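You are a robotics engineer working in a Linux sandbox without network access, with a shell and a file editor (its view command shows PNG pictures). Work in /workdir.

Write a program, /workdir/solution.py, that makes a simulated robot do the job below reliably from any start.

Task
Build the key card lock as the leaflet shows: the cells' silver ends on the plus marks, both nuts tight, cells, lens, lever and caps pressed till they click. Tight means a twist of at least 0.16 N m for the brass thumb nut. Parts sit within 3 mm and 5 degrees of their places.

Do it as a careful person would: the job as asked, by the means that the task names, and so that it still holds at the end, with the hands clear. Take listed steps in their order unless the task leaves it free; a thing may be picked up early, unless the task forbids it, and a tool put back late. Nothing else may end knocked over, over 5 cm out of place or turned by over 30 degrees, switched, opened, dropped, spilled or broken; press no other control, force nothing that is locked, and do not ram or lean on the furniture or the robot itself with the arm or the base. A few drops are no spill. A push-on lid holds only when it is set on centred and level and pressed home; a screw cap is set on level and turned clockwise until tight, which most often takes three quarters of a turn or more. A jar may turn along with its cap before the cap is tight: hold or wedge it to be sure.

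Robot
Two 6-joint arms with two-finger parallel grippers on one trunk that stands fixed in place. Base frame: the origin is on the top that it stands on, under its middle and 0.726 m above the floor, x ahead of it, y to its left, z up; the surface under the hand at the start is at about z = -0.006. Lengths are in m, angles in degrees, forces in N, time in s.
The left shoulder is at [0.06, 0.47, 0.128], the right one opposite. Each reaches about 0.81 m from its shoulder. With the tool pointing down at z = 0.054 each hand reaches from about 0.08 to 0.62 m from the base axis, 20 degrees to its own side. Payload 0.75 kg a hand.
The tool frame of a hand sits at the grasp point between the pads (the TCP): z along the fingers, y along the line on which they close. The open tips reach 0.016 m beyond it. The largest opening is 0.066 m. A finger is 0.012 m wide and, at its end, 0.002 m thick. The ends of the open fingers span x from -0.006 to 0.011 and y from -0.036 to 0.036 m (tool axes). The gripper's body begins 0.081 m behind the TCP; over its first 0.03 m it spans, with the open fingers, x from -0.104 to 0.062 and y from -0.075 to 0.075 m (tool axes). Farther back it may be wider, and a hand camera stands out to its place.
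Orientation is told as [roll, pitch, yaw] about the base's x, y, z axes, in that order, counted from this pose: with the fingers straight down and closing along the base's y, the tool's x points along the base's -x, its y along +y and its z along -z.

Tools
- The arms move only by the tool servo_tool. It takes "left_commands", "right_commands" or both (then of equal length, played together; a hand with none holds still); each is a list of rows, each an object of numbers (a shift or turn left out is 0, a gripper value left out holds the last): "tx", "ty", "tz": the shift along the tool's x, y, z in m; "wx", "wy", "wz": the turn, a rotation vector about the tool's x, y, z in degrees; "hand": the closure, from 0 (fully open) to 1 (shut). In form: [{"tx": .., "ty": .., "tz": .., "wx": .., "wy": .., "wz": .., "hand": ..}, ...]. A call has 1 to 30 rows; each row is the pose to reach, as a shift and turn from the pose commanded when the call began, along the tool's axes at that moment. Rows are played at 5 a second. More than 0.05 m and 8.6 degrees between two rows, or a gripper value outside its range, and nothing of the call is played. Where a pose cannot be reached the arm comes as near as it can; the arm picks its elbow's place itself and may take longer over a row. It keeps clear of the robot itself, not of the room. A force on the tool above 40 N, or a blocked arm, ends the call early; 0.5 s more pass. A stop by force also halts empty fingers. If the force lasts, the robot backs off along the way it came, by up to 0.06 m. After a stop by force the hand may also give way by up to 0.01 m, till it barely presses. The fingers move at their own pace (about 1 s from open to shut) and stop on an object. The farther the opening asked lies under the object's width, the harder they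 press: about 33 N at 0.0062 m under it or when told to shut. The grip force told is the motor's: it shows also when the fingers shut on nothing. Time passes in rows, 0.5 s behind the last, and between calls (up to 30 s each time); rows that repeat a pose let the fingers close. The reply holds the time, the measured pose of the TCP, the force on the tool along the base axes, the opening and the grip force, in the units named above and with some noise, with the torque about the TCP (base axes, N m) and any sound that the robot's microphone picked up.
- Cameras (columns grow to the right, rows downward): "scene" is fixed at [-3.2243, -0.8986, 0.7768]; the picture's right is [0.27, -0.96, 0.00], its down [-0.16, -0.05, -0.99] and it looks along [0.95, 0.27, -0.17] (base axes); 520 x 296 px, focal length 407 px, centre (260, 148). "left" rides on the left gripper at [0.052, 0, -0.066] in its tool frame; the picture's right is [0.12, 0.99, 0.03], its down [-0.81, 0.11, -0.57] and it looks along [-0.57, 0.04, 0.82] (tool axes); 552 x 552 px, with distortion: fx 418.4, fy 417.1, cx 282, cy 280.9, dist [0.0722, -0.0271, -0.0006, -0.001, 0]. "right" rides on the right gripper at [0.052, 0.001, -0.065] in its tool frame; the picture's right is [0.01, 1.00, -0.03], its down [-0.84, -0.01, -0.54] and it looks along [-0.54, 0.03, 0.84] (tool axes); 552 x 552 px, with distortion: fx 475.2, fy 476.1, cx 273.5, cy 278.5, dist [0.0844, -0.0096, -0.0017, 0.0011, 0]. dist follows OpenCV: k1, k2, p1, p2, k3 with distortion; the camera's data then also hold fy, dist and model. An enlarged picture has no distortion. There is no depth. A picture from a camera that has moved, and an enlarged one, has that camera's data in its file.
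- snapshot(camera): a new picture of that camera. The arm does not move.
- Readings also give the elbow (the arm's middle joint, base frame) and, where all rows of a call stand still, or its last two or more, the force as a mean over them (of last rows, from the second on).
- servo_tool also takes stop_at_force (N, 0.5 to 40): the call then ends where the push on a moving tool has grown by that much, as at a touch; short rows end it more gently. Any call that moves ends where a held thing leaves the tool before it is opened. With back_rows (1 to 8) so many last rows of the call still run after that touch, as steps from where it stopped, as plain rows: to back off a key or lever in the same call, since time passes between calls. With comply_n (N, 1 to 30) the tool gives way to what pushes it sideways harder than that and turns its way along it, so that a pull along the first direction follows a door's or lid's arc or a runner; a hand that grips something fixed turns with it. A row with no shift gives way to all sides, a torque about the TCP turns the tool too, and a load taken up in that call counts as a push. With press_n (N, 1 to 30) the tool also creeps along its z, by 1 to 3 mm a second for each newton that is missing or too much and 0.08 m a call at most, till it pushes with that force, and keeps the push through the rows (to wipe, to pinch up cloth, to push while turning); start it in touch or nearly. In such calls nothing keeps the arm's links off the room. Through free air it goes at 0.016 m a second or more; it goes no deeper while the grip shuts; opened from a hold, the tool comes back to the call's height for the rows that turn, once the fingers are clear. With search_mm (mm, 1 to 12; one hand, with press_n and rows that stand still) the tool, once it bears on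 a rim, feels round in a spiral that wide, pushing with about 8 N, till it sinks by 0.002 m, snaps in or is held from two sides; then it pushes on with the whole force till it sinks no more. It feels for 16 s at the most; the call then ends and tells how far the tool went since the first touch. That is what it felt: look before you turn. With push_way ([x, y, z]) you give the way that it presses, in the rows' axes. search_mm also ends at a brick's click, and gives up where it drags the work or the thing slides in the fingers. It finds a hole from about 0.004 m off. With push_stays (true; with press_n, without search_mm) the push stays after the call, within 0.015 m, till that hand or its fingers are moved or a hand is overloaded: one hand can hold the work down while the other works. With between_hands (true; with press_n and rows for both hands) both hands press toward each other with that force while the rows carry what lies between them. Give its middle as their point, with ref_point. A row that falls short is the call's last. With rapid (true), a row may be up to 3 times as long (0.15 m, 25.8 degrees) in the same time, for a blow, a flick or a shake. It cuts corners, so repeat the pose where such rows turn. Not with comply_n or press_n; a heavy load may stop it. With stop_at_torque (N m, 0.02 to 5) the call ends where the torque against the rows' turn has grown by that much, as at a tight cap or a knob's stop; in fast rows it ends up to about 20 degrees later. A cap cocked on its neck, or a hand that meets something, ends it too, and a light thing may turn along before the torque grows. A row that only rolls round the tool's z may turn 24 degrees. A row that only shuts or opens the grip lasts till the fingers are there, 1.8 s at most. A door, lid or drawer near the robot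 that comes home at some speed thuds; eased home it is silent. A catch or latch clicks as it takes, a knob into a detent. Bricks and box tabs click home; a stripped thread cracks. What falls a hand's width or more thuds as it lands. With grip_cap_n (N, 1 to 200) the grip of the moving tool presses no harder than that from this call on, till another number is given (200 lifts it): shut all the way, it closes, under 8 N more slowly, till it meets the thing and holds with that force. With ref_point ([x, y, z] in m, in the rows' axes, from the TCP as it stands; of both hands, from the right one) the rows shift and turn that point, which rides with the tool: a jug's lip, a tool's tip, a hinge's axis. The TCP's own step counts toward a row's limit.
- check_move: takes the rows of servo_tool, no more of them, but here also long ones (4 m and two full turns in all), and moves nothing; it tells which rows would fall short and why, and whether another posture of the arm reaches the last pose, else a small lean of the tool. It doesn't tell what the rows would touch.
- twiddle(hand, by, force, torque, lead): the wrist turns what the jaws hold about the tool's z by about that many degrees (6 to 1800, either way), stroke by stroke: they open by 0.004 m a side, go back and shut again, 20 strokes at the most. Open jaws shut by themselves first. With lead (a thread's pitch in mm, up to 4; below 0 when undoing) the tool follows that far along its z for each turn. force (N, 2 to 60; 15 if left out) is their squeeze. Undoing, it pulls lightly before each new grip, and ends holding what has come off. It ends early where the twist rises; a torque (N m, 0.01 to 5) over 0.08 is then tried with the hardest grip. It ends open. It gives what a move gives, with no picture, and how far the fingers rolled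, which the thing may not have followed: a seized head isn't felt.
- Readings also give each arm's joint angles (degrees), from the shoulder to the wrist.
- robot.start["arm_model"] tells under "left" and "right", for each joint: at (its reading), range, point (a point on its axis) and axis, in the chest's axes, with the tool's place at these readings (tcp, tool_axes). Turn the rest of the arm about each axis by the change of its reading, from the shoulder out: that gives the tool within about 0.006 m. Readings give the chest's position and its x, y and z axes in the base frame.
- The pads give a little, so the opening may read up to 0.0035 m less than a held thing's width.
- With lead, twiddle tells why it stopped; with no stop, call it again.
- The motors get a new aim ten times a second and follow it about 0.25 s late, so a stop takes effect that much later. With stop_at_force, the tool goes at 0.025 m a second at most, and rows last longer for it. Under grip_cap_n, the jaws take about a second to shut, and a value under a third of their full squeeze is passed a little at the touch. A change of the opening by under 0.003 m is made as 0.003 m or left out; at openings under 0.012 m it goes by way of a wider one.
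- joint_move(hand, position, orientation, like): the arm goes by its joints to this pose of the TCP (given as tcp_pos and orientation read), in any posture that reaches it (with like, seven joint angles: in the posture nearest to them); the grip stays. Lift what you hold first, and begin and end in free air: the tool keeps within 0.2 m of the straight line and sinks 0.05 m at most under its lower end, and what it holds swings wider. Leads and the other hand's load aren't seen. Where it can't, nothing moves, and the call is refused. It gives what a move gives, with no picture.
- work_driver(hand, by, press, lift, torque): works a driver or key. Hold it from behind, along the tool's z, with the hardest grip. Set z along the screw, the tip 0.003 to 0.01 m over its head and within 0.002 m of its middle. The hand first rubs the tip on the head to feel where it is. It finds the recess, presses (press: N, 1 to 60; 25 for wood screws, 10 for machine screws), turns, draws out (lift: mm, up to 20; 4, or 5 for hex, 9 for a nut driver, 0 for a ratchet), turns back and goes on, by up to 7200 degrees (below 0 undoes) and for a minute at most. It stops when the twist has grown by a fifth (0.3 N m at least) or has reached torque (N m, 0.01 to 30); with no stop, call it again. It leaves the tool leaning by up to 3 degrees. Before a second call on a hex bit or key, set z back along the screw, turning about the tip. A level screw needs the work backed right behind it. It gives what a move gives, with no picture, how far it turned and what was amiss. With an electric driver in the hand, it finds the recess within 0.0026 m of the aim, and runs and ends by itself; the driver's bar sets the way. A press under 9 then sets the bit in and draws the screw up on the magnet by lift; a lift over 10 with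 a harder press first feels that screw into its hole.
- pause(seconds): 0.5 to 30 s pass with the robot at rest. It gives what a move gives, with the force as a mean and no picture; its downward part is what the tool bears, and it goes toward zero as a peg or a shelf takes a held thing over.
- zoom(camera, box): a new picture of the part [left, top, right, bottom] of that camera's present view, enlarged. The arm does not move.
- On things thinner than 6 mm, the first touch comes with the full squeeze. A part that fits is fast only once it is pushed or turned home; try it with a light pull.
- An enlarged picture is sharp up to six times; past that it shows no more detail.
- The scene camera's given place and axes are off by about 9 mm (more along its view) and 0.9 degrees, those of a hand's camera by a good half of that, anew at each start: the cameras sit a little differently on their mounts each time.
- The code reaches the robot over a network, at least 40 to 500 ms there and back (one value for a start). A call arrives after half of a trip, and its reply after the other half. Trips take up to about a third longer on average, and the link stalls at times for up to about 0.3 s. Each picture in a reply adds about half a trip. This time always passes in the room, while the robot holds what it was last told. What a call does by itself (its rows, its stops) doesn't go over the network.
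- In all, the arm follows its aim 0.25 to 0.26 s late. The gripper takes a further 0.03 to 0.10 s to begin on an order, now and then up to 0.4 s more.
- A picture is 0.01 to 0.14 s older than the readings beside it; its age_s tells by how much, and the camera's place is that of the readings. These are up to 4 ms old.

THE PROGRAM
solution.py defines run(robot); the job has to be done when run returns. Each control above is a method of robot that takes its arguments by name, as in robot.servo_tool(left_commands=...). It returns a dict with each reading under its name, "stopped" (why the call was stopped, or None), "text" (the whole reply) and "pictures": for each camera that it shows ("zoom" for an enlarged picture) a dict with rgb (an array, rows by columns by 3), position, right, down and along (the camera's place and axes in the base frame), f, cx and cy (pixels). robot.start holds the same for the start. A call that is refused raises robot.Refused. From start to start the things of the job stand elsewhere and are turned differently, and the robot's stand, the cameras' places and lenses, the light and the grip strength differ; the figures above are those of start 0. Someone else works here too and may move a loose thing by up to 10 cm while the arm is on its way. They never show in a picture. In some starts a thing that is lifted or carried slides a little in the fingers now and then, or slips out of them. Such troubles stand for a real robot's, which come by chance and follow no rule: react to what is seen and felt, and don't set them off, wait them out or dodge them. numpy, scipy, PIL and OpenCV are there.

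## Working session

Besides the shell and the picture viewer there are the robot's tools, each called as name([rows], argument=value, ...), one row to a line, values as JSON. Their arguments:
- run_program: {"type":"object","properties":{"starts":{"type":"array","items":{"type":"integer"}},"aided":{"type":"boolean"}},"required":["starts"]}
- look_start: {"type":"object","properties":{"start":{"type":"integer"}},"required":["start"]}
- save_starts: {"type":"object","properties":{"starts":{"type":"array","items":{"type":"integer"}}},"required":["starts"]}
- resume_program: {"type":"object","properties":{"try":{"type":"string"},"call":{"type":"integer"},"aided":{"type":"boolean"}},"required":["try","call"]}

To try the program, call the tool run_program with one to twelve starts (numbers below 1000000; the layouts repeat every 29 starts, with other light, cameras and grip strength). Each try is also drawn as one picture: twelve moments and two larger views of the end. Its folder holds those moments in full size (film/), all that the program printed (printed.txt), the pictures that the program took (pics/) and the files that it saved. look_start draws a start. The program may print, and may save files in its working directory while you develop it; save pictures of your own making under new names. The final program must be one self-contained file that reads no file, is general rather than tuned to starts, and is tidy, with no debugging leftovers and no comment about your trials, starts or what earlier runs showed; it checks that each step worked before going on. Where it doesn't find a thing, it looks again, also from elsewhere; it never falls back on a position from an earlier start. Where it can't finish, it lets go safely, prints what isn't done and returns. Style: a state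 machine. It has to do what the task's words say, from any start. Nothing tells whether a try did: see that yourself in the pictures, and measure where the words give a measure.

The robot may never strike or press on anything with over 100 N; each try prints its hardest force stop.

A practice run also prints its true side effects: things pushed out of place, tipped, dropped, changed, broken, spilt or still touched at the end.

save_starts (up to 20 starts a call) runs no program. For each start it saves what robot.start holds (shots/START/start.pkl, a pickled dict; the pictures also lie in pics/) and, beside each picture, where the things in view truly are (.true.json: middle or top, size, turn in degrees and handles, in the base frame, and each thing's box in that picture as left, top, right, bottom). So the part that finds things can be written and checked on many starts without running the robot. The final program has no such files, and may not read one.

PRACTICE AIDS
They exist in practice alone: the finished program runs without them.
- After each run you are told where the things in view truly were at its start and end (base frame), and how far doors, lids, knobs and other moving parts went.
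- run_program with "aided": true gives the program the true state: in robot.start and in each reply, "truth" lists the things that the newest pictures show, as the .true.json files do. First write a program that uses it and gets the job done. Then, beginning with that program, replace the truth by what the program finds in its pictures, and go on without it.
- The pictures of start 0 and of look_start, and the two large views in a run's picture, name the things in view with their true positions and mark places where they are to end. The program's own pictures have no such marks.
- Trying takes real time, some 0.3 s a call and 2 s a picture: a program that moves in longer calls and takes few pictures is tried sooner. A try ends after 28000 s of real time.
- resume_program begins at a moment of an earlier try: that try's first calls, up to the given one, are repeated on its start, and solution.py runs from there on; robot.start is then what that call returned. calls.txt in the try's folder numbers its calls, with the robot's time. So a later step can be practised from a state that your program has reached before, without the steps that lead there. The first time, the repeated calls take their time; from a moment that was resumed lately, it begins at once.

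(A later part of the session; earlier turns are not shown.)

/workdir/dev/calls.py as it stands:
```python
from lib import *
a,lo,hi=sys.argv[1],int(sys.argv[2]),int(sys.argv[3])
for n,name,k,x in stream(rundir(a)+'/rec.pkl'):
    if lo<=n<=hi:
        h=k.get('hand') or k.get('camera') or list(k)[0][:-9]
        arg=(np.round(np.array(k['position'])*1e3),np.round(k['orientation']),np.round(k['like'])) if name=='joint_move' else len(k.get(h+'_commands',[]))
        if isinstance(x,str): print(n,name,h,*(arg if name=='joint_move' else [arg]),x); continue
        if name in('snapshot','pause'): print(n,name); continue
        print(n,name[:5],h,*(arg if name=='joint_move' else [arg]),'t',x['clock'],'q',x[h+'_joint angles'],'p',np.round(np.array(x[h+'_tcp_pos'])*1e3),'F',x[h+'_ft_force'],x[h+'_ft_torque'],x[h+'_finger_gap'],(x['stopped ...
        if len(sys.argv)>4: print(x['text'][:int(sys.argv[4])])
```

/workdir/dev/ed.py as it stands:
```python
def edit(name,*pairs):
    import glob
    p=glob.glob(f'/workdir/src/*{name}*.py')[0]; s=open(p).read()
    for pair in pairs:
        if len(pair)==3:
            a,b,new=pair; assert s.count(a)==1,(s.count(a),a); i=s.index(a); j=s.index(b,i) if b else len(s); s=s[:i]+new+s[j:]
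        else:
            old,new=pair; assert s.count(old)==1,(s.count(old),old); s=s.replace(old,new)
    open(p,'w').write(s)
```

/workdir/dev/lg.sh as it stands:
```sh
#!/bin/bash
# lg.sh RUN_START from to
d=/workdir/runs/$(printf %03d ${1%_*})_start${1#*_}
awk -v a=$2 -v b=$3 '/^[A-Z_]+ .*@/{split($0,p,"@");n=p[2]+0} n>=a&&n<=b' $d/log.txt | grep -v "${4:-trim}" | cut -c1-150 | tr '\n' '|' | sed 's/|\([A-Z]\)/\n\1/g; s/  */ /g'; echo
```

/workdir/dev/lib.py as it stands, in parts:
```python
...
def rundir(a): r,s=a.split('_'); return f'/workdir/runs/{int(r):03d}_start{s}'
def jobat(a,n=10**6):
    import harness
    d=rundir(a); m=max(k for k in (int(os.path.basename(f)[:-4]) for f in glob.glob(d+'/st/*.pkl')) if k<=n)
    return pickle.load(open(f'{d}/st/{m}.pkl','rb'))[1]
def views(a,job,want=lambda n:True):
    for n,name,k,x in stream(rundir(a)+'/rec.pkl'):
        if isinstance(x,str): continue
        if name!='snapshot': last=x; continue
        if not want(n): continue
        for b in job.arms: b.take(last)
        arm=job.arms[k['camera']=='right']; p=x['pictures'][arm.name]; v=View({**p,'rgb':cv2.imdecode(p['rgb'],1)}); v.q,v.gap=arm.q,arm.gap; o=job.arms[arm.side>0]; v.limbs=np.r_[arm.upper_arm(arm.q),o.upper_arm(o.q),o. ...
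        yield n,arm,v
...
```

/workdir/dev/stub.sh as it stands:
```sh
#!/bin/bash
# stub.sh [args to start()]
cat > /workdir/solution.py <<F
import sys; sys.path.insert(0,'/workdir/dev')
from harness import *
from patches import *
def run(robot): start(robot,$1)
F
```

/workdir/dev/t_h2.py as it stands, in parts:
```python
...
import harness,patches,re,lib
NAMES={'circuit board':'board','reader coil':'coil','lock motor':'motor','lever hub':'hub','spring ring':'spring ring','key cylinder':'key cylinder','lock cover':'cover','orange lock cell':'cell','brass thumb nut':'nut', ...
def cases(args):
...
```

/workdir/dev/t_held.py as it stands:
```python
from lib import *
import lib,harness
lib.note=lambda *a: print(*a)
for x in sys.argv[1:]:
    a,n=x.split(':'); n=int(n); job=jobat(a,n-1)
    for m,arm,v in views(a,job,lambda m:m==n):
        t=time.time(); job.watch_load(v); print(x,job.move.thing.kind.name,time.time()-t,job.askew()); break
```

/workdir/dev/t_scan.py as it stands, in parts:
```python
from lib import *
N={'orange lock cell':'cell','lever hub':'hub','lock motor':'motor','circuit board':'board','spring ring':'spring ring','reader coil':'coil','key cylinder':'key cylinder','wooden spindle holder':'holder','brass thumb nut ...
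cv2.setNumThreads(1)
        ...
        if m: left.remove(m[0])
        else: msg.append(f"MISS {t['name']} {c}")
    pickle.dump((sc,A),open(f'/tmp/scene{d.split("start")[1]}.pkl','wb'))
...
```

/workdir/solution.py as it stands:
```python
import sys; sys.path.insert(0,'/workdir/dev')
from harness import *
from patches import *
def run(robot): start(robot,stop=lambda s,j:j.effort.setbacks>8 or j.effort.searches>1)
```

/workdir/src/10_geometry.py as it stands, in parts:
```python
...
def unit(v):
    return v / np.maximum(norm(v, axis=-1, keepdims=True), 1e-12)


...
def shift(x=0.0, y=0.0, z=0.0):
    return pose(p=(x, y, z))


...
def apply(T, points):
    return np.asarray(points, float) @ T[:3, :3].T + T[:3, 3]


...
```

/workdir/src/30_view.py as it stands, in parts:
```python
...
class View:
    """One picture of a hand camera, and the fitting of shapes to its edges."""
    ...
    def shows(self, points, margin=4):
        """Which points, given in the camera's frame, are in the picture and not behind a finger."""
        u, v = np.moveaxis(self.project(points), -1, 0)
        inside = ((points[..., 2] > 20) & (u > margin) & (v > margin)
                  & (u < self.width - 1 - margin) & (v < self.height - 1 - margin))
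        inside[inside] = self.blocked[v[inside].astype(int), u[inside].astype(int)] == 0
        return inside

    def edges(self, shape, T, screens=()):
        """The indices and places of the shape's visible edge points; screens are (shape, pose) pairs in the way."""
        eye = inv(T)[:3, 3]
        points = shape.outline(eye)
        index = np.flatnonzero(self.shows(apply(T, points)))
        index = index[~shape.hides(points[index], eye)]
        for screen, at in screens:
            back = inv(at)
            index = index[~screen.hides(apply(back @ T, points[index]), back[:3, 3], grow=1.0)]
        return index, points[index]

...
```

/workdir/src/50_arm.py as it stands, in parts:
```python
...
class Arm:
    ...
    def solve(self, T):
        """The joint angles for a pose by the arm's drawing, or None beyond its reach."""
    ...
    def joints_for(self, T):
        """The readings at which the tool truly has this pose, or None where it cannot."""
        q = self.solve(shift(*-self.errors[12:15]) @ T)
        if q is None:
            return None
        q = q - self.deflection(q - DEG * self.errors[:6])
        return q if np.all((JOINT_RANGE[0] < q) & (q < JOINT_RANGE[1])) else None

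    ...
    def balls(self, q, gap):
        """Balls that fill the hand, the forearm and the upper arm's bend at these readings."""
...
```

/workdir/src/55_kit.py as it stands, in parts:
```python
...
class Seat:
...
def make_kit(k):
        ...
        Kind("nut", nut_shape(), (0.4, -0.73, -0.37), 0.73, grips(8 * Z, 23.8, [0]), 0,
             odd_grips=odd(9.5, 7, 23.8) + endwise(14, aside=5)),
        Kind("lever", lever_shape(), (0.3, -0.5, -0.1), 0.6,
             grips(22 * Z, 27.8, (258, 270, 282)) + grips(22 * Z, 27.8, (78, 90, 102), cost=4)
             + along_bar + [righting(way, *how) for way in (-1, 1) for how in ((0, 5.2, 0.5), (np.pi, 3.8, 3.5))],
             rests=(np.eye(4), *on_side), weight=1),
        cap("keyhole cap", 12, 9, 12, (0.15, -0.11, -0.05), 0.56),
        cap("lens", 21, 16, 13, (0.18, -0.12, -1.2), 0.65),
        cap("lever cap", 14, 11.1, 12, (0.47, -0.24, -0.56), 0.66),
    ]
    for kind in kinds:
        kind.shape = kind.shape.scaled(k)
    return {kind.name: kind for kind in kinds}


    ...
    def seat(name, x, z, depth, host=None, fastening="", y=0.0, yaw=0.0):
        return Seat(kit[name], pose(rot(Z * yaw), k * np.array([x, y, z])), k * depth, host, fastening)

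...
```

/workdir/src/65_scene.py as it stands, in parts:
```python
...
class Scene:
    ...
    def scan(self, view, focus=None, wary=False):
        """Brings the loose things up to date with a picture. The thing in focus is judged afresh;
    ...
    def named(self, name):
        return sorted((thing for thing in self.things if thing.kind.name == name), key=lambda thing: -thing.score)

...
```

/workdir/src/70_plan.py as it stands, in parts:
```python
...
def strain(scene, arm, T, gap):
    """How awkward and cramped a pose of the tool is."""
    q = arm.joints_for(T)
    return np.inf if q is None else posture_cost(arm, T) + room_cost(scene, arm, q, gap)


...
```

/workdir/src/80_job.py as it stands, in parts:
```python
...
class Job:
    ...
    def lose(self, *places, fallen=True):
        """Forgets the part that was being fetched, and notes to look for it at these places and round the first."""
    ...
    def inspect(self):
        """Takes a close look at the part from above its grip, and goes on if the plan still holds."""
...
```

```bash
cd /workdir/dev; cat t_miss.py t_all.sh; python t_held.py 46_148:398; ./lg.sh 39_129 375 392 "trim\|route\|off" | cut -c1-400; python - <<'E'
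from ed import edit
edit('30_view',('''        index = np.flatnonzero(self.shows(apply(T, points)))
        index = index[~shape''','''        end_on = np.abs(np.sum(unit(points - eye) * shape.tangents, 1)) > 0.96
        index = np.flatnonzero(self.shows(apply(T, points)) & ~end_on)
        index = index[~shape'''))
E
python t_held.py 46_148:398 46_141:782 46_144:305
```

```text
from lib import *
a,name,x,y=sys.argv[1],sys.argv[2],float(sys.argv[3]),float(sys.argv[4]); lo=int(sys.argv[5]) if len(sys.argv)>5 else 0
from patches import *
job=jobat(a); rekit(job); sc=job.scene; k=sc.kit[name]; p=np.array([x,y,sc.table]); ims=[]
print([(t.kind.name,t.place.round(),{g.name:round(s[0],2) for g,s in t.guesses.items()}) for t in sc.things if norm(t.place-p)<40])
for n,arm,v in views(a,job,lambda m:m>lo):
    if not v.sees(p[None]+5*Z)[0] or norm(v.camera[:3,3]-p)>420: continue
    s,T=v.find(k.shape,[pose(rot(Z*w),p)@r for w in k.yaws(.3) for r in k.rests],60,spread(5,1.5,.5,10))[0]
    aa=np.linspace(0,TURN,60); around=T[:3,3]+np.c_[np.cos(aa),np.sin(aa),0*aa]*np.tile([35,50,70],20)[:,None]
    table=v.colours(around[v.sees(around)]); blue=table[:,1]-table[:,0]; own=v.colours(apply(T,k.shape.core if k.patch is None else k.patch)); tb=np.median(table[blue>=np.median(blue)],0)
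    print(n,'%.0f'%norm(v.camera[:3,3]-p),'score %.2f col %.2f merit %.2f'%(s,sc.off_colour(v,k,T),sc.merit(v,k,s,T,[])),np.median(own,0)-tb,tb)
    ims.append(draw(v,[(k.shape,inv(v.camera)@T)],2,str(n),(*v.pixels(T[:3,3]),50)))
    if len(ims)==6: break
sheet(ims,6)
(python t_scan.py ../runs/013_start{0,1,3,4,7,12} > /tmp/a.txt &  python t_scan.py ../runs/013_start{15,18,23,34,35} > /tmp/b.txt; wait); cat /tmp/a.txt /tmp/b.txt
  held 0.5922686217461985 15.7 [  8.44   0.11  -0.56   0.17 -21.88   0.06]
46_148:398 key cylinder 0.351210355758667 False
PICK key cylinder @375 t=743| # 378| close 0.54 [-0.39 0.32 -0.26 0.04 -0.23 0.01]| glided [0.58 0.85 1.86]| landed [0.58 0.85 1.86]| gripped 14.80 16.13 [-0.38 0.89 0.43 -0.1 -0.02 0.1 ] [1.2 -0.3 0.9]| # 382| held 0.74 14.80 [-0.94 0.34 -0.67 -0.26 2.06 -0.3 ]
CARRY key cylinder @382 t=756| # 384| held 0.68 14.80 [-1.02 0.59 -0.39 -0.19 2.16 -0.68]| located 0.60 0.63 [-1.1 -0.03 -0.56] [-0. 0.02 0. ]
LINE_UP key cylinder @384 t=762| # 386| held 0.71 14.80 [-1.04 0.65 -0.34 -0.2 2.2 -0.79]| located 0.49 0.65 [-0.98 -0.16 -0.62] [0. -0.11 -0.03]
PUSH key cylinder @387 t=766| push 2.00 [-0.01 1.81 2.45] [0.78 0.34 0.11] [-2.3 1.7 0.1] 14.80| push 2.00 [0.56 -0.19 1.19] [0.19 0.09 0.12] [0.9 -2. 10.2] 14.80| push 2.00 [0.65 -0.46 1.16] [-0.09 -0.06 0.12] [1.1 -3.5 11.2] 14.80| push 4.67 [0.42 -0.9 0.69] [-0.45 -0.11 0.04] [1.3 -5.2 15.8] 14.80|
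  held 0.4693065359517418 15.7 [-0.63 -0.07 -1.49 -0.03 -0.41  0.12]
46_148:398 key cylinder 0.33824777603149414 False
  held 0.5182201777974986 22.0 [  3.33   0.02  -1.26   0.18 -14.26  -0.04]
46_141:782 keyhole cap 0.36081457138061523 False
  held 0.623375289724162 36.7 [-2.83 -0.3   0.86 -1.14 18.25 -0.15]
46_144:305 spring ring 0.43910670280456543 False
```

```bash
cd /workdir/dev; cat > t_survey.py <<'E'
from lib import *
import harness,lib
N={'orange lock cell':'cell','lever hub':'hub','lock motor':'motor','circuit board':'board','spring ring':'spring ring','reader coil':'coil','key cylinder':'key cylinder','wooden spindle holder':'holder','brass thumb nut':'nut','door lever':'lever','keyhole cap':'keyhole cap','reader lens':'lens','lever cap':'lever cap','lock cover':'cover','square spindle':'spindle'}
cv2.setNumThreads(1)
if sys.argv[1]=='old':
    import inspect,textwrap
    exec(textwrap.dedent(inspect.getsource(View.edges)).replace('0.96','2'),lib.__dict__); View.edges=lib.edges
for a in sys.argv[2:]:
    n0=min(k for k in (int(os.path.basename(f)[:-4]) for f in glob.glob(rundir(a)+'/st/*.pkl')) if k>0); job=jobat(a,n0); sc=job.scene
    sc.things=sc.named('cover'); TT={}
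    for n,arm,v in views(a,job,lambda n:n>48):
        if n>n0: break
        sc.scan(v); TT.update({(t['name'],*np.round(t['centre'],2)):t for t in v.truth})
    left=list(sc.things); msg=[]; sure=0
    for t in TT.values():
        c=np.array(t['centre'])*1e3
        if t['name'] not in N: continue
        m=[x for x in left if norm(apply(x.T,np.mean(x.kind.shape.bounds,0))-c)<18 and x.kind.name==N[t['name']]]
        if m: left.remove(m[0]); sure+=m[0].sure
        else: msg.append(f"MISS {t['name']}")
    print(a,'sure',sure,*msg,'| extra',[(x.kind.name,round(float(x.score),2)) for x in left],flush=True)
E
R="46_141 46_142 46_143 46_144 46_145 46_146 46_147 46_148 39_129 39_131 39_132 39_134"; (python t_survey.py old $R > /tmp/a.txt & python t_survey.py new $R > /tmp/b.txt; wait); paste -d'\n' /tmp/a.txt /tmp/b.txt
```

```text
Still running in the background as job /tmp/bash_jobs.1000/0d19901debee (pid 14239).
```

```bash
cat /tmp/bash_jobs.1000/0d19901debee/std*
```

```text
46_141 sure 13 | extra [('holder', 0.68), ('lever', 0.54), ('lever cap', 0.71)]
46_141 sure 13 | extra [('holder', 0.68), ('lever', 0.6), ('lever cap', 0.71)]
46_142 sure 19 | extra [('motor', 0.44), ('cell', 0.43)]
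46_142 sure 19 | extra [('motor', 0.44), ('cell', 0.43)]
46_143 sure 17 | extra []
46_143 sure 19 | extra []
46_144 sure 17 | extra []
46_144 sure 18 | extra []
46_145 sure 17 | extra []
46_145 sure 17 | extra []
46_146 sure 13 | extra [('holder', 0.67), ('lever cap', 0.62), ('lever', 0.57)]
46_146 sure 13 | extra [('holder', 0.67), ('lever cap', 0.62), ('lever', 0.58)]
46_147 sure 17 | extra [('lever cap', 0.61), ('holder', 0.76)]
46_147 sure 17 | extra [('lever cap', 0.61), ('holder', 0.76)]
46_148 sure 11 | extra [('holder', 0.76), ('lever', 0.61), ('lever cap', 0.63)]
46_148 sure 12 | extra [('holder', 0.77), ('lever', 0.65), ('lever cap', 0.61)]
39_129 sure 13 | extra [('holder', 0.63), ('lever cap', 0.62)]
39_129 sure 13 | extra [('holder', 0.63), ('lever cap', 0.62)]
39_131 sure 17 | extra []
39_131 sure 17 | extra []
39_132 sure 16 | extra [('holder', 0.73), ('lever cap', 0.8)]
39_132 sure 16 | extra [('holder', 0.73), ('lever cap', 0.79)]
39_134 sure 17 | extra [('holder', 0.74)]
39_134 sure 17 | extra [('holder', 0.73)]
```

```bash
cd /workdir/dev; cat > t_tmp.py <<'E'
from lib import *
import harness
job=jobat('46_148',545); sc=job.scene; arm=job.arm; seat=job.seat; m=job.move
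print(arm.q/DEG)
for T in (m.target.T@m.grip.T, m.target.T@inv(job.held), shift(z=seat.depth+5)@job.goal@inv(job.held)):
    print(arm.solve(T)/DEG-arm.errors[:6], arm.joints_for(T), strain(sc,arm,T,m.target.gap))
job=jobat('46_148',727); arm=job.arm; m=job.move
T=m.source.T@m.grip.T; print(arm.solve(T)/DEG, T, m.source.T, job.scene.table, arm.balls(arm.joints_for(T),27)[:,2].min())
E
python t_tmp.py; python calls.py 46_148 539 545 | cut -c1-200;  python calls.py 46_148 728 745 | cut -c1-200; python show.py 46_148 727 730 740 753 c=4 z=0.8
```

```text
[  81.22   43.07   46.07   -3.75   79.98 -152.78]
[  80.15   52.42   35.43   -3.38   81.98 -153.81] [ 1.4   0.91  0.62 -0.06  1.43 -2.68] 1.2282746726711347
539 snapshot
540 servo right 30 t 931.8 q [16.6, -20.1, 0.0, 105.2, 0.0, 95.1, 35.9] p [ 301. -398.  256.] F [-1.2, -0.8, -0.5] [0.0, -0.01, -0.01] 0.0234  
541 servo right 30 t 938.4 q [52.3, -20.1, 0.0, 105.1, 0.1, 95.1, -68.9] p [ 213. -271.  257.] F [-1.1, -0.1, -1.1] [-0.05, 0.02, -0.02] 0.0234  
542 servo right 30 t 944.9 q [81.1, -10.0, 0.0, 94.1, -0.5, 94.4, -153.0] p [ 110. -164.  266.] F [-0.2, -3.5, -1.8] [0.01, 0.05, -0.02] 0.0234  
543 servo right 30 t 951.6 q [81.2, 44.8, 0.0, 34.4, -3.9, 90.1, -153.3] p [163. 106. 160.] F [-0.2, 0.9, 1.5] [-0.13, 0.0, 0.0] 0.0234  
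544 servo right 5 t 953.2 q [81.2, 43.1, 0.0, 46.1, -3.8, 80.0, -152.8] p [162. 107. 115.] F [1.9, 7.9, 1.4] [-0.08, 0.03, 0.0] 0.0234  
545 snapshot
728 servo right 3 t 1370.9 q [36.3, 7.8, 0.0, 118.5, -35.6, 31.1, -115.3] p [ 442. -264.   70.] F [0.0, 0.4, 0.6] [0.01, 0.05, -0.02] 0.0269  
729 servo right 4 t 1372.3 q [36.3, 11.5, 0.0, 120.4, -41.7, 26.9, -108.4] p [ 441. -265.   41.] F [-0.3, -0.1, 1.0] [-0.04, 0.01, -0.07] 0.0269  
730 snapshot
731 servo right 6 t 1374.4 q [36.3, 13.7, 0.0, 121.5, -47.4, 24.0, -102.5] p [ 442. -264.   24.] F [-3.9, -3.4, 12.8] [-0.21, 0.05, -0.04] 0.0276  
732 servo right 4 t 1375.8 q [36.3, 13.7, 0.0, 121.5, -47.4, 24.0, -102.5] p [ 442. -264.   24.] F [-5.8, -3.3, 12.9] [-0.2, 0.08, -0.06] 0.0276  
733 servo right 4 t 1377.2 q [36.2, 9.7, 0.0, 119.7, -39.0, 28.2, -111.8] p [ 442. -264.   55.] F [-0.1, 0.1, -2.4] [0.04, -0.06, 0.03] 0.0269  
734 joint right [ 446. -261.  125.] [ -4.  35. 178.] [  36.    2.    0.  115.  -30.   36. -122.] t 1383.8 q [36.2, 4.2, 0.0, 115.9, -31.2, 35.6, -121.1] p [ 444. -264.  105.] F [0.2, 0.2, -2.6] [0.05,
735 joint right [ 446. -264.   77.] [  2. -32.  -2.] [ 36.   8.   0. 117. -34.  32.  62.] t 1387.0 q [35.8, 7.7, 0.0, 117.3, -33.7, 32.2, 62.2] p [ 446. -264.   76.] F [-0.4, 1.5, 1.2] [-0.07, 0.08, -
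736 servo right 3 t 1388.6 q [35.7, 7.7, 0.0, 117.3, -33.1, 32.1, 61.8] p [ 445. -265.   75.] F [-0.3, 0.8, 1.1] [-0.08, 0.05, -0.05] 0.05  
737 snapshot
738 servo right 3 t 1391.4 q [35.7, 7.7, 0.0, 117.3, -33.3, 32.1, 61.8] p [ 446. -265.   76.] F [-0.9, 0.5, 2.0] [-0.05, 0.06, -0.08] 0.0269  
739 servo right 4 t 1392.8 q [35.7, 11.2, 0.0, 119.2, -36.9, 27.7, 66.2] p [ 443. -264.   45.] F [0.1, -0.4, 2.0] [-0.09, 0.04, -0.1] 0.0269  
740 snapshot
741 servo right 6 t 1394.8 q [35.8, 13.6, 0.0, 120.4, -43.2, 24.5, 72.6] p [ 445. -263.   28.] F [1.2, -1.1, 9.0] [-0.25, 0.09, -0.06] 0.0269  
742 servo right 7 t 1396.8 q [35.7, 13.5, 0.0, 120.2, -41.8, 25.0, 72.3] p [ 444. -263.   28.] F [1.2, -0.9, -0.4] [0.03, -0.02, 0.0] 0.0269  
743 servo right 7 t 1398.8 q [35.6, 13.5, 0.0, 120.0, -40.9, 25.0, 72.0] p [ 444. -263.   28.] F [1.8, 0.4, 0.3] [-0.04, 0.03, -0.04] 0.0269  
744 servo right 7 t 1400.8 q [35.5, 13.5, 0.0, 119.9, -40.1, 25.1, 69.5] p [ 444. -263.   29.] F [0.1, 0.7, 0.4] [-0.04, 0.02, -0.01] 0.0269  
745 servo right 4 t 1402.2 q [35.6, 13.7, 0.0, 119.9, -40.4, 25.3, 69.8] p [ 444. -264.   27.] F [-4.5, -1.9, 8.7] [-0.14, 0.15, -0.09] 0.0269  Traceback (most recent call last):
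  File "/workdir/dev/t_tmp.py", line 6, in <module>
    print(arm.solve(T)/DEG-arm.errors[:6], arm.joints_for(T), strain(sc,arm,T,m.target.gap))
          ~~~~~~~~~~~~^~~~
TypeError: unsupported operand type(s) for /: 'NoneType' and 'float'
```

View /workdir/view/a.png

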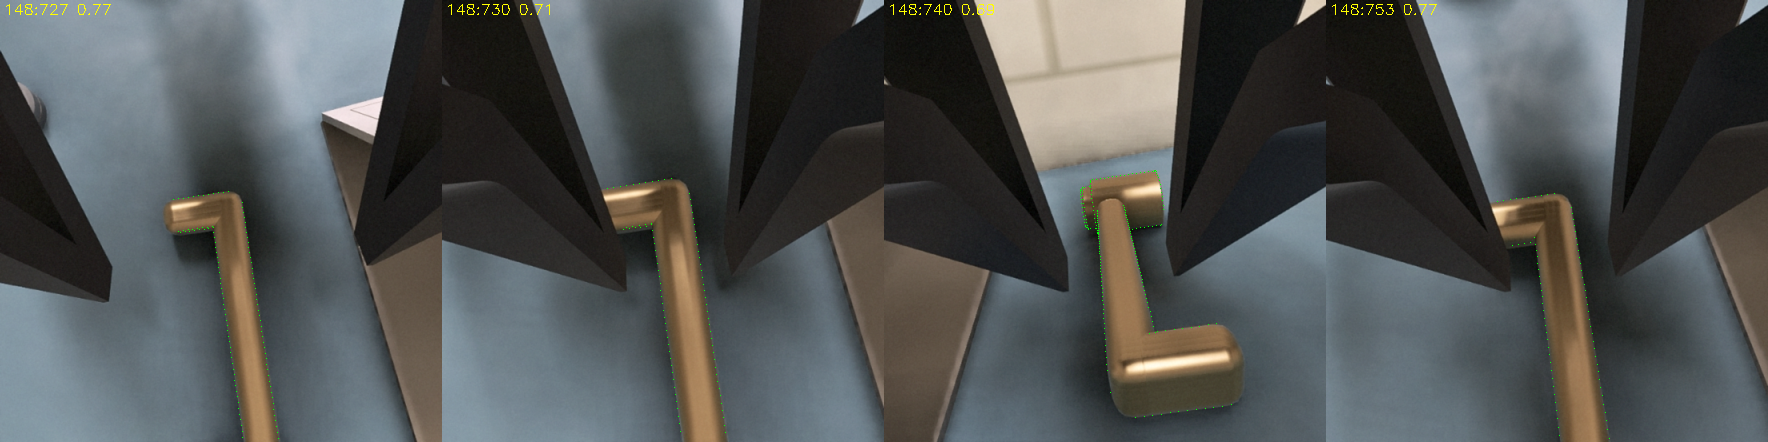

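```bash
cd /workdir/dev; python - <<'E'
from ed import edit
edit('80_job',('self.held @ move.grip.T)) > 5 * DEG and','self.held @ move.grip.T)) > 3 * DEG and'),
('''        lenient = seat.fastened and effort.flaws > 5 * (kind.name == "lever")
        if score > 0.3 and seat''','''        seen, lenient = score > 0.38, seat.fastened and effort.flaws > 5 * (kind.name == "lever")
        if seen and seat'''),
('1 + (score < 0.3 or error','1 + (not seen or error'),
('''        if score < 0.3:
            self.lose(point)''','''        if not seen:
            self.lose(point)'''))
E
./stub.sh "stop=lambda s,j:j.effort.setbacks>8 or j.effort.searches>0 and j.effort.fallen or j.effort.searches>1,patch=dropper(0.7,only=('cover','nut','lever','keyhole cap','lens','lever cap'))"; rm -rf ../runs/0[012]*_start*/pics ../runs/03*_start*/pics; du -sh ../runs
```

```text
15G	../runs
```

run_program(starts=[149,150,151,152,153,154], aided=true)

```text
start 149: the program ran to its end; ended at 1723 s after 733 calls; force stops 0; side effects: none; picture: runs/047_start149/film.png
truly, at the start (base frame, m): lock motor middle [0.452, 0.295, 0.007], turned 8.0 degrees; square spindle middle [0.374, -0.253, 0.027], turned -17.0 degrees; key cylinder middle [0.407, -0.33, 0.009], turned -78.0 degrees; lock cover middle [0.373, -0.037, 0.014], turned -91.0 degrees; orange lock cell middle [0.297, 0.192, 0.005], turned -51.0 degrees; orange lock cell middle [0.385, 0.22, 0.005], turned 84.0 degrees; wooden spindle holder middle [0.374, -0.253, 0.009], turned -89.0 degrees; card lock leaflet middle [0.558, -0.196, 0.121], turned -87.0 degrees; carton of spare cells middle [0.481, 0.433, 0.03], turned -76.0 degrees
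truly, at the end (base frame, m): circuit board middle [0.247, -0.103, 0.04], turned -92.0 degrees; reader coil middle [0.247, -0.104, 0.039], turned -31.0 degrees; lock motor middle [0.246, -0.142, 0.038], turned -92.0 degrees; lever hub middle [0.245, -0.175, 0.037], turned -92.0 degrees; spring ring middle [0.245, -0.181, 0.04], turned -114.0 degrees; square spindle middle [0.245, -0.181, 0.054], turned 178.0 degrees; key cylinder middle [0.244, -0.217, 0.04], turned 87.0 degrees; lock cover middle [0.341, -0.086, 0.014], turned -92.0 degrees; orange lock cell middle [0.264, -0.048, 0.037], turned -92.0 degrees; orange lock cell middle [0.234, -0.047, 0.039], turned -92.0 degrees; brass thumb nut middle [0.254, -0.456, 0.005], turned -36.0 degrees; reader lens middle [0.496, -0.504, 0.004], turned 90.0 degrees; keyhole cap middle [0.262, -0.54, 0.004], turned -139.0 degrees; door lever middle [0.174, -0.166, 0.009], turned 80.0 degrees; wooden spindle holder middle [0.442, -0.276, 0.009], turned -124.0 degrees; carton of blank cards middle [0.491, -0.62, 0.03], turned -127.0 degrees
line_up: the spring ring has turned in the fingers
line_up: the spring ring has turned in the fingers
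carry: rigged: left the tool
sim 1722 real 2888 cpu 1282

start 150: the program ran to its end; ended at 2020 s after 962 calls; force stops 0; side effects: none; picture: runs/047_start150/film.png
truly, at the start (base frame, m): circuit board middle [0.48, 0.347, 0.001], turned -108.0 degrees; reader coil middle [0.127, -0.036, -0.001], turned 14.0 degrees; lock motor middle [0.479, -0.337, 0.003], turned -46.0 degrees; lever hub middle [0.255, -0.448, 0.002], turned -36.0 degrees; spring ring middle [0.27, 0.388, -0.001], turned -115.0 degrees; square spindle middle [0.251, -0.272, 0.024], turned 13.0 degrees; key cylinder middle [0.221, -0.346, 0.005], turned 23.0 degrees; lock cover middle [0.434, 0.011, 0.01], turned -82.0 degrees; orange lock cell middle [0.025, 0.138, 0.0], turned 145.0 degrees; orange lock cell middle [0.116, -0.237, 0.0], turned -19.0 degrees; orange lock cell middle [0.339, 0.264, 0.0], turned -80.0 degrees; orange lock cell middle [0.076, 0.062, 0.0], turned 179.0 degrees; brass thumb nut middle [0.255, 0.315, 0.0], turned 159.0 degrees; brass thumb nut middle [0.089, -0.297, 0.0], turned 83.0 degrees; reader lens middle [0.075, -0.142, 0.0], turned 123.0 degrees; keyhole cap middle [0.183, 0.38, -0.001], turned -81.0 degrees
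truly, at the end (base frame, m): lock cover middle [0.278, 0.016, 0.04], turned -86.0 degrees; brass thumb nut middle [0.268, 0.174, 0.059], turned -21.0 degrees; brass thumb nut middle [0.288, -0.144, 0.059], turned -154.0 degrees; reader lens middle [0.277, 0.017, 0.059], turned 67.0 degrees; keyhole cap middle [0.285, -0.104, 0.058], turned 87.0 degrees; door lever middle [0.233, -0.068, 0.071], turned -87.0 degrees; lever cap middle [0.283, -0.065, 0.092], turned -175.0 degrees; wooden spindle holder middle [0.252, -0.273, 0.004], turned -61.0 degrees; carton of blank cards middle [0.491, -0.465, 0.023], turned -83.0 degrees; carton of spare cells middle [0.515, 0.502, 0.022], turned -73.0 degrees
pick: the cell has moved
carry: rigged: left the tool
carry: the left arm stopped: stopped in row 6 (left hand): the held thing left the tool; the commanded pose is now the measured one
pick: rigged: left the tool
pick: rigged: left the tool
The lock is built.
sim 2020 real 2543 cpu 662

start 151: the program ran to its end; ended at 2389 s after 1169 calls; force stops 0; side effects: none; picture: runs/047_start151/film.png
truly, at the start (base frame, m): spring ring middle [0.481, -0.321, 0.003], turned 45.0 degrees; key cylinder middle [0.48, -0.273, 0.009], turned 33.0 degrees; lock cover middle [0.353, 0.057, 0.015], turned -102.0 degrees; orange lock cell middle [0.324, -0.364, 0.005], turned -111.0 degrees; brass thumb nut middle [0.199, -0.167, 0.005], turned -129.0 degrees; keyhole cap middle [0.39, -0.172, 0.004], turned -81.0 degrees; door lever middle [0.328, -0.227, 0.01], turned -86.0 degrees; card lock leaflet middle [0.563, 0.084, 0.128], turned -94.0 degrees; carton of blank cards middle [0.482, -0.468, 0.03], turned -90.0 degrees
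truly, at the end (base frame, m): lock cover middle [0.245, 0.066, 0.047], turned -94.0 degrees; brass thumb nut middle [0.234, -0.102, 0.066], turned 49.0 degrees; reader lens middle [0.245, 0.067, 0.066], turned 100.0 degrees; keyhole cap middle [0.236, -0.06, 0.066], turned 60.0 degrees; door lever middle [0.187, -0.016, 0.08], turned -93.0 degrees; lever cap middle [0.239, -0.019, 0.101], turned -7.0 degrees; carton of blank cards middle [0.482, -0.468, 0.03], turned -90.0 degrees; carton of spare cells middle [0.532, 0.549, 0.03], turned -133.0 degrees
pick: the cell has moved
carry: rigged: left the tool
pick: rigged: left the tool
carry: rigged: left the tool
carry: rigged: left the tool
The lock is built.
sim 2389 real 2960 cpu 860

start 152: the program ran to its end; ended at 450 s after 252 calls; force stops 0; side effects: lock cell1 is still touched; picture: runs/047_start152/film.png
truly, at the start (base frame, m): circuit board middle [0.112, 0.211, 0.006], turned 23.0 degrees; reader coil middle [-0.07, -0.247, 0.004], turned -99.0 degrees; lock motor middle [0.585, 0.371, 0.008], turned -12.0 degrees; lever hub middle [0.443, 0.387, 0.008], turned -15.0 degrees; spring ring middle [0.325, 0.59, 0.004], turned 20.0 degrees; key cylinder middle [0.098, -0.145, 0.01], turned 56.0 degrees; lock cover middle [0.375, 0.022, 0.016], turned -95.0 degrees; orange lock cell middle [0.238, 0.44, 0.005], turned 95.0 degrees; orange lock cell middle [0.344, -0.337, 0.005], turned -145.0 degrees; orange lock cell middle [0.234, 0.312, 0.005], turned -133.0 degrees; orange lock cell middle [0.196, -0.397, 0.005], turned -69.0 degrees; brass thumb nut middle [0.379, -0.193, 0.006], turned 55.0 degrees; brass thumb nut middle [0.162, 0.017, 0.006], turned -152.0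 degrees; reader lens middle [0.469, 0.23, 0.005], turned -33.0 degrees; keyhole cap middle [0.124, -0.071, 0.005], turned -166.0 degrees; door lever middle [0.077, -0.29, 0.01], turned -81.0 degrees
truly, at the end (base frame, m): circuit board middle [0.112, 0.211, 0.006], turned 23.0 degrees; reader coil middle [-0.07, -0.247, 0.004], turned -99.0 degrees; lock motor middle [0.585, 0.371, 0.008], turned -12.0 degrees; lever hub middle [0.443, 0.387, 0.008], turned -15.0 degrees; spring ring middle [0.325, 0.59, 0.004], turned 20.0 degrees; key cylinder middle [0.098, -0.145, 0.01], turned 56.0 degrees; lock cover middle [0.375, 0.022, 0.016], turned -95.0 degrees; orange lock cell middle [0.271, 0.171, 0.041], turned -104.0 degrees; orange lock cell middle [0.343, -0.337, 0.113], turned -146.0 degrees; orange lock cell middle [0.303, 0.163, 0.041], turned -104.0 degrees; orange lock cell middle [0.196, -0.397, 0.005], turned -69.0 degrees; brass thumb nut middle [0.379, -0.193, 0.006], turned 55.0 degrees; brass thumb nut middle [0.162, 0.017, 0.006], turned -152.0 degrees; reader lens middle [0.469, 0.23, 0.005], turned -33.0 degrees; keyhole cap middle [0.124, -0.071, 0.005], turned -166.0 degrees; door lever middle [0.077, -0.29, 0.01], turned -81.0 degrees
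line_up: the lock is not seen as expected
line_up: the lock is not seen as expected
line_up: the lock is not seen as expected
carry: a pose is beyond the right arm's reach
carry: a pose is beyond the right arm's reach
carry: a pose is beyond the right arm's reach
carry: a pose is beyond the right arm's reach
carry: a pose is beyond the right arm's reach
carry: a pose is beyond the right arm's reach
sim 450 real 616 cpu 166

start 153: the program ran to its end; ended at 2350 s after 1007 calls; force stops 0; side effects: none; picture: runs/047_start153/film.png
truly, at the start (base frame, m): circuit board middle [0.244, 0.381, 0.001], turned 172.0 degrees; reader coil middle [0.616, 0.393, -0.001], turned -62.0 degrees; lock motor middle [0.491, -0.124, 0.002], turned -68.0 degrees; lever hub middle [0.465, 0.286, 0.002], turned -37.0 degrees; spring ring middle [0.369, 0.405, -0.001], turned -76.0 degrees; key cylinder middle [0.332, 0.002, 0.004], turned 171.0 degrees; lock cover middle [0.428, 0.08, 0.01], turned -101.0 degrees; orange lock cell middle [0.234, -0.375, 0.0], turned 168.0 degrees; orange lock cell middle [0.468, 0.507, 0.0], turned 81.0 degrees; orange lock cell middle [0.191, 0.307, 0.0], turned 98.0 degrees; orange lock cell middle [0.494, -0.235, 0.0], turned -2.0 degrees; brass thumb nut middle [0.18, 0.091, 0.0], turned -32.0 degrees; brass thumb nut middle [0.113, -0.01, 0.0], turned 98.0 degrees; reader lens middle [0.191, 0.44, 0.0], turned -162.0 degrees; keyhole cap middle [0.116, -0.062, -0.001], turned 132.0 degrees; door lever middle [0.364, -0.193, 0.004], turned -100.0 degrees
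truly, at the end (base frame, m): lock cover middle [0.291, 0.1, 0.038], turned -99.0 degrees; brass thumb nut middle [0.314, 0.248, 0.056], turned 85.0 degrees; brass thumb nut middle [0.269, -0.051, 0.056], turned -9.0 degrees; reader lens middle [0.291, 0.101, 0.056], turned 7.0 degrees; keyhole cap middle [0.274, -0.013, 0.055], turned -135.0 degrees; door lever middle [0.233, 0.031, 0.068], turned -98.0 degrees; lever cap middle [0.279, 0.024, 0.087], turned -175.0 degrees; wooden spindle holder middle [0.279, -0.204, 0.004], turned -51.0 degrees; carton of blank cards middle [0.517, -0.442, 0.026], turned -90.0 degrees; carton of spare cells middle [0.567, 0.567, 0.023], turned -140.0 degrees
pick: rigged: left the tool
pick: rigged: left the tool
carry: rigged: left the tool
carry: rigged: left the tool
carry: rigged: left the tool
The lock is built.
sim 2350 real 2420 cpu 483

start 154: the program ran to its end; ended at 2558 s after 1064 calls; force stops 0; side effects: none; picture: runs/047_start154/film.png
truly, at the start (base frame, m): lock motor middle [0.189, -0.287, -0.001], turned -163.0 degrees; lever hub middle [0.241, -0.38, -0.001], turned -46.0 degrees; square spindle middle [0.363, -0.271, 0.02], turned 27.0 degrees; key cylinder middle [0.393, -0.339, 0.001], turned 30.0 degrees; lock cover middle [0.447, -0.019, 0.007], turned -81.0 degrees; reader lens middle [0.379, -0.524, -0.003], turned -15.0 degrees; door lever middle [0.496, -0.406, 0.002], turned -174.0 degrees; lever cap middle [0.424, -0.214, -0.004], turned -106.0 degrees; wooden spindle holder middle [0.363, -0.271, 0.001], turned -71.0 degrees; card lock leaflet middle [0.632, -0.013, 0.132], turned -85.0 degrees
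truly, at the end (base frame, m): lock cover middle [0.304, -0.034, 0.036], turned -85.0 degrees; reader lens middle [0.304, -0.033, 0.054], turned 59.0 degrees; door lever middle [0.263, -0.118, 0.066], turned -84.0 degrees; lever cap middle [0.311, -0.113, 0.086], turned 45.0 degrees; carton of spare cells middle [0.453, 0.515, 0.019], turned -79.0 degrees; wooden spindle holder middle [0.362, -0.271, 0.001], turned -70.0 degrees; carton of blank cards middle [0.628, -0.508, 0.022], turned -56.0 degrees
pick: the left arm stopped: out of reach
carry: rigged: left the tool
inspect: the nut is not where it was
inspect: the nut is not where it was
set_down: rigged: left the tool
set_down: rigged: left the tool
carry: rigged: left the tool
carry: rigged: left the tool
carry: rigged: left the tool
The lock is built.
sim 2558 real 2892 cpu 706
```

```bash
cd /workdir/dev; python digest.py 47; ./lg.sh 47_152 150 260 "trim\|route\|off" | cut -c1-400
```

```text
149 HUNT cover | set_down motor @248; line_up spring ring x2 @343; !line_up: spring ring has turned in fingers @343; set_down spring ring x2 @348; !line_up: spring ring has turned in fingers @380; !carry: (rigged drop) @521; !carry: rigged: left tool @521; hunt cover x20 @526
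150 FINISH lever cap | !pick: cell has moved @96; search cell x5 @180; !SOUND heard: thud @433; !carry: (rigged drop) @433; !carry: rigged: left tool @433; hunt cover @439; !carry: left arm stopped: stopped in row 6 (left hand): held thing l @504; hunt nut x2 @508; !pick: (rigged drop) @611; !pick: rigged: left tool @611; !pick: (rigged drop) @723; !pick: rigged: left tool @723; hunt lever x3 @733; set_down lever x2 @757; press lever @842
151 FINISH lever cap | !pick: cell has moved @128; search cell x2 @193; set_down nut @472; !carry: (rigged drop) @568; !carry: rigged: left tool @568; hunt nut @573; !pick: (rigged drop) @662; !pick: rigged: left tool @662; hunt lever x3 @672; set_down lever x2 @696; !carry: (rigged drop) @793; !carry: rigged: left tool @793; hunt keyhole cap @798; !SOUND heard: thud @884; !carry: (rigged drop) @884; !carry: rigged: left tool @884; hunt lever cap x21 @888; set_down lever cap x2 @1072
152 RECOVER cell | !line_up: lock is not seen as expected @162; !line_up: lock is not seen as expected @169; set_down cell x3 @175; !line_up: lock is not seen as expected @197; !carry: a pose is beyond right arm's reach @220; !carry: a pose is beyond right arm's reach @223; !carry: a pose is beyond right arm's reach @226; !carry: a pose is beyond right arm's reach @246; !carry: a pose is beyond right arm's reach @249; !carry: a pose is beyond right arm's reach @252
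153 FINISH lever cap | set_down cell x2 @161; !pick: (rigged drop) @462; !pick: rigged: left tool @462; hunt cover @472; line_up cover @514; !pick: (rigged drop) @541; !pick: rigged: left tool @541; hunt nut x2 @552; !carry: (rigged drop) @651; !carry: rigged: left tool @651; set_down lever @756; !carry: (rigged drop) @810; !carry: rigged: left tool @810; hunt keyhole cap x2 @815; set_down keyhole cap @843; !SOUND heard: thud @957; !carry: (rigged drop) @957; !carry: rigged: left tool @957; hunt lever cap @962
154 FINISH lever cap | !pick: left arm stopped: out of reach @177; !carry: (rigged drop) @436; !carry: rigged: left tool @436; hunt cover @441; search nut x3 @572; !inspect: nut is not where it was @574; !inspect: nut is not where it was @579; set_down nut x2 @593; !SOUND heard: thud @593; !set_down: (rigged drop) @593; !set_down: rigged: left tool @593; hunt nut x2 @598; set_down lever x2 @724; !SOUND heard: thud @724; !set_down: (rigged drop) @724; !set_down: rigged: left tool @724; hunt lever x2 @729; !SOUND heard: thud @819; !carry: (rigged drop) @819; !carry: rigged: left tool @819; hunt keyhole cap x3 @824; set_down keyhole cap x2 @847; !carry: (rigged drop) @942; !carry: rigged: left tool @942; hunt lens x2 @947; !carry: (rigged drop) @1011; !carry: rigged: left tool @1011; hunt lever cap @1016
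PICK cell @152 t=274| # 155| close 0.59 [0.14 0.1 0.64 -0. -0.27 -0.05]| glided [0.28 0.44 0.21]| landed [0.28 0.44 0.21]| gripped 12.60 14.00 [0.47 -0.14 -0.26 0.2 0.16 -0.05] [-0.4 0.4 1.6]| # 159| held 0.45 12.60 [0.28 -0.04 0.1 0.21 -0.23 0.05]
CARRY cell @159 t=284| # 162| held 0.55 12.60 [0.29 -0.17 0.01 0.28 -0.27 0.44]| located 0.36 0.43 [-3.41 2.01 -0.58] [0.13 0.57 -0.02]
LINE_UP cell @162 t=293| # 164| held 0.56 12.60 [0.26 -0.18 0.12 0.3 -0.07 0.56]
SETBACK the lock is not seen as expected 
RECOVER cell @164 t=295| # 167| held 0.55 12.60 [0.31 -0.14 -0.04 0.3 -0.11 0.53]
CARRY cell @167 t=298| # 169| held 0.53 12.60 [0.29 -0.17 0.01 0.28 -0.27 0.44]| located 0.69 0.70 [-2.89 5. 0.89] [-0.01 0.04 -0.02]
LINE_UP cell @169 t=300| # 171| held 0.54 12.60 [0.27 -0.13 0.1 0.28 -0.16 0.42]
SETBACK the lock is not seen as expected 
RECOVER cell @171 t=302| # 173| held 0.53 12.60 [0.29 -0.13 0.06 0.28 -0.15 0.43]
CARRY cell @173 t=304| # 175| held 0.48 12.60 [1.76 -0.06 -1.34 0.32 -4.79 0.56]| located 0.70 0.71 [-1.14 3.25 0.22] [-0. 0.02 -0.02]
LINE_UP cell @175 t=305
SET_DOWN cell @175 t=305| # 179| held 0.37 12.60 [1.63 0.11 -1.08 0.26 -5.09 0.09]| down [-1.33 0.37 -0.33 0.07 0.21 -0.21] [-3.4 -2.1 6.8]
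CHOOSE cell @184 t=324| plan cell right cost 7 (1,7) gaps 28,21 from [ 343. -341.] to seat lean 9
INSPECT cell @184 t=324| # 187| seen cell 0.84 [-1.71 -0.11 0.43 -0. -0.57 -0.17]
PICK cell @187 t=337| # 190| close 0.60 [0.21 0.07 0.63 -0. -0.02 -0.08]| glided [0.13 -0.49 -0.42]| landed [0.13 -0.49 -0.42]| gripped 12.60 14.00 [-0.43 0.42 -0.6 -0.07 0.12 0.01] [-0.1 -0.4 2. ]| # 194| held 0.47 12.60 [-0.24 -0.05 0.22 -0.08 -0.4 -0.03]
CARRY cell @194 t=347| # 197| held 0.56 12.60 [-0.21 -0.21 0.17 0. -0.48 0.41]| located 0.41 0.67 [-3.72 3.6 -0.3 ] [0.37 1.6 0.02]
LINE_UP cell @197 t=356| # 199| held 0.51 12.60 [-0.29 0.01 0.34 -0.11 -0.32 -0.21]
SETBACK the lock is not seen as expected 
RECOVER cell @199 t=358| # 201| held 0.51 12.60 [-0.28 0.03 0.33 -0.11 -0.31 -0.26]
SET_DOWN cell @201 t=360| # 205| held 0.43 12.60 [-0.3 -0.02 0.37 -0.07 -0.5 0. ]| down [0.97 0.89 0.11 -0.23 0.27 -0.1 ] [-0.2 -0.4 5.2]
CHOOSE cell @210 t=378| plan cell right cost 7 (1,7) gaps 28,21 from [ 344. -340.] to seat lean 8
INSPECT cell @210 t=378| # 213| seen cell 0.71 [1.23 -0.82 0.51 -0. -0.46 -0.37]
PICK cell @213 t=391| # 216| close 0.60 [0.61 -0.32 0.73 0. -0.32 0.06]| glided [0.25 -0.45 0.36]| landed [0.25 -0.45 0.36]| gripped 12.60 14.00 [-0.3 0.48 0.17 -0.19 0.13 -0.25] [1. 0.3 2.6]| # 220| held 0.46 12.60 [-0.72 -0.03 1.4 -0.16 -0.95 -0.03]
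CARRY cell @220 t=400
SETBACK a pose is beyond the right arm's reach 
RECOVER cell @220 t=400| # 223| held 0.51 12.60 [-0.82 -0.24 1.73 -0.09 -1.1 0.37]
CARRY cell @223 t=404
SETBACK a pose is beyond the right arm's reach 
RECOVER cell @223 t=404| # 226| held 0.58 12.60 [-0.87 -0.31 1.9 -0.06 -0.93 0.55]
CARRY cell @226 t=407
SETBACK a pose is beyond the right arm's reach 
RECOVER cell @226 t=407| # 229| held 0.57 12.60 [-0.88 -0.26 1.89 -0.09 -0.97 0.36]
SET_DOWN cell @229 t=410| # 231| held 0.45 12.60 [-0.84 -0.06 1.83 -0.15 -1.27 -0. ]| down [1.03 0.63 1.12 -0.04 0.55 0.16] [-0.2 0.1 6.7]
CHOOSE cell @236 t=420| plan cell right cost 7 (1,7) gaps 28,21 from [ 342. -340.] to seat lean 8
INSPECT cell @236 t=420| # 239| seen cell 0.74 [1.61 -0.7 0.24 -0. -0.46 -0.63]
PICK cell @239 t=433| # 242| close 0.61 [0.6 0. 0.41 -0. -0.23 -0.06]| glided [0.46 -0.01 -0.53]| landed [0.46 -0.01 -0.53]| gripped 12.60 14.00 [0.21 0.27 -0.66 -0.01 0.01 0.12] [1.8 0.2 0.8]| # 246| held 0.45 12.60 [-0.38 -0.01 0.53 -0.06 -1.4 -0.2 ]
CARRY cell @246 t=443
SETBACK a pose is beyond the right arm's reach 
RECOVER cell @246 t=443| # 249| held 0.52 12.60 [-0.49 -0.22 0.85 -0. -1.51 0.18]
CARRY cell @249 t=446
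SETBACK a pose is beyond the right arm's reach 
RECOVER cell @249 t=446| # 252| held 0.56 12.60 [-0.52 -0.29 0.97 0.04 -1.35 0.41]
CARRY cell @252 t=450
SETBACK a pose is beyond the right arm's reach 
RECOVER cell @252 t=450|
```

```bash
cd /workdir/dev; python calls.py 47_152 160 176 | cut -c1-200; python show.py 47_152 162 164 169 171 c=4 z=0.8
```

```text
160 servo right 30 t 291.5 q [60.9, 52.1, 0.0, 30.8, 6.5, 87.1, -8.6] p [335.  70. 106.] F [-0.1, 0.3, 0.6] [-0.04, 0.05, 0.03] 0.0126  
161 servo right 5 t 293.2 q [66.3, 59.4, 0.0, 18.7, 6.4, 91.6, -8.1] p [288. 104.  96.] F [-1.3, -2.1, 0.0] [0.0, -0.02, 0.01] 0.0126  
162 snapshot
163 servo right 3 t 294.9 q [66.6, 57.6, 0.0, 26.6, 6.2, 85.2, -9.4] p [286. 108.  74.] F [3.5, 9.0, 0.0] [-0.1, 0.02, 0.0] 0.0126  
164 snapshot
165 servo right 3 t 296.6 q [66.7, 57.4, 0.0, 27.1, 6.2, 85.0, -9.4] p [286. 108.  73.] F [3.6, 9.5, -0.2] [-0.11, 0.03, 0.02] 0.0126  
166 servo right 3 t 298.2 q [66.8, 59.3, 0.0, 20.5, 6.1, 89.9, -9.1] p [284. 108.  88.] F [-2.0, -4.8, -1.0] [0.05, 0.03, 0.01] 0.0126  
167 snapshot
168 servo right 3 t 299.9 q [66.2, 59.9, 0.0, 16.9, 6.6, 92.7, -8.9] p [289. 104. 100.] F [0.4, 2.1, -0.3] [-0.04, 0.0, 0.01] 0.0126  
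169 snapshot
170 servo right 4 t 301.8 q [66.8, 60.7, 0.0, 21.1, 6.4, 88.5, -9.0] p [285. 110.  70.] F [0.5, 0.4, 4.5] [-0.02, 0.05, -0.01] 0.0126  
171 snapshot
172 servo right 3 t 303.5 q [66.8, 60.7, 0.0, 21.1, 6.4, 88.5, -9.0] p [285. 109.  70.] F [1.3, 1.6, 4.7] [-0.02, 0.06, 0.01] 0.0126  
173 snapshot
174 servo right 3 t 305.1 q [66.2, 58.3, 0.0, 20.3, 6.4, 90.8, -8.7] p [288. 104. 100.] F [0.5, 2.5, -0.5] [0.07, -0.04, -0.02] 0.0126  
175 snapshot
176 servo right 5 t 307.8 q [66.5, 54.4, 0.0, 15.3, 6.4, 93.4, -8.5] p [286. 105. 168.] F [1.0, 2.6, -0.2] [-0.02, 0.04, 0.04] 0.0126  
```

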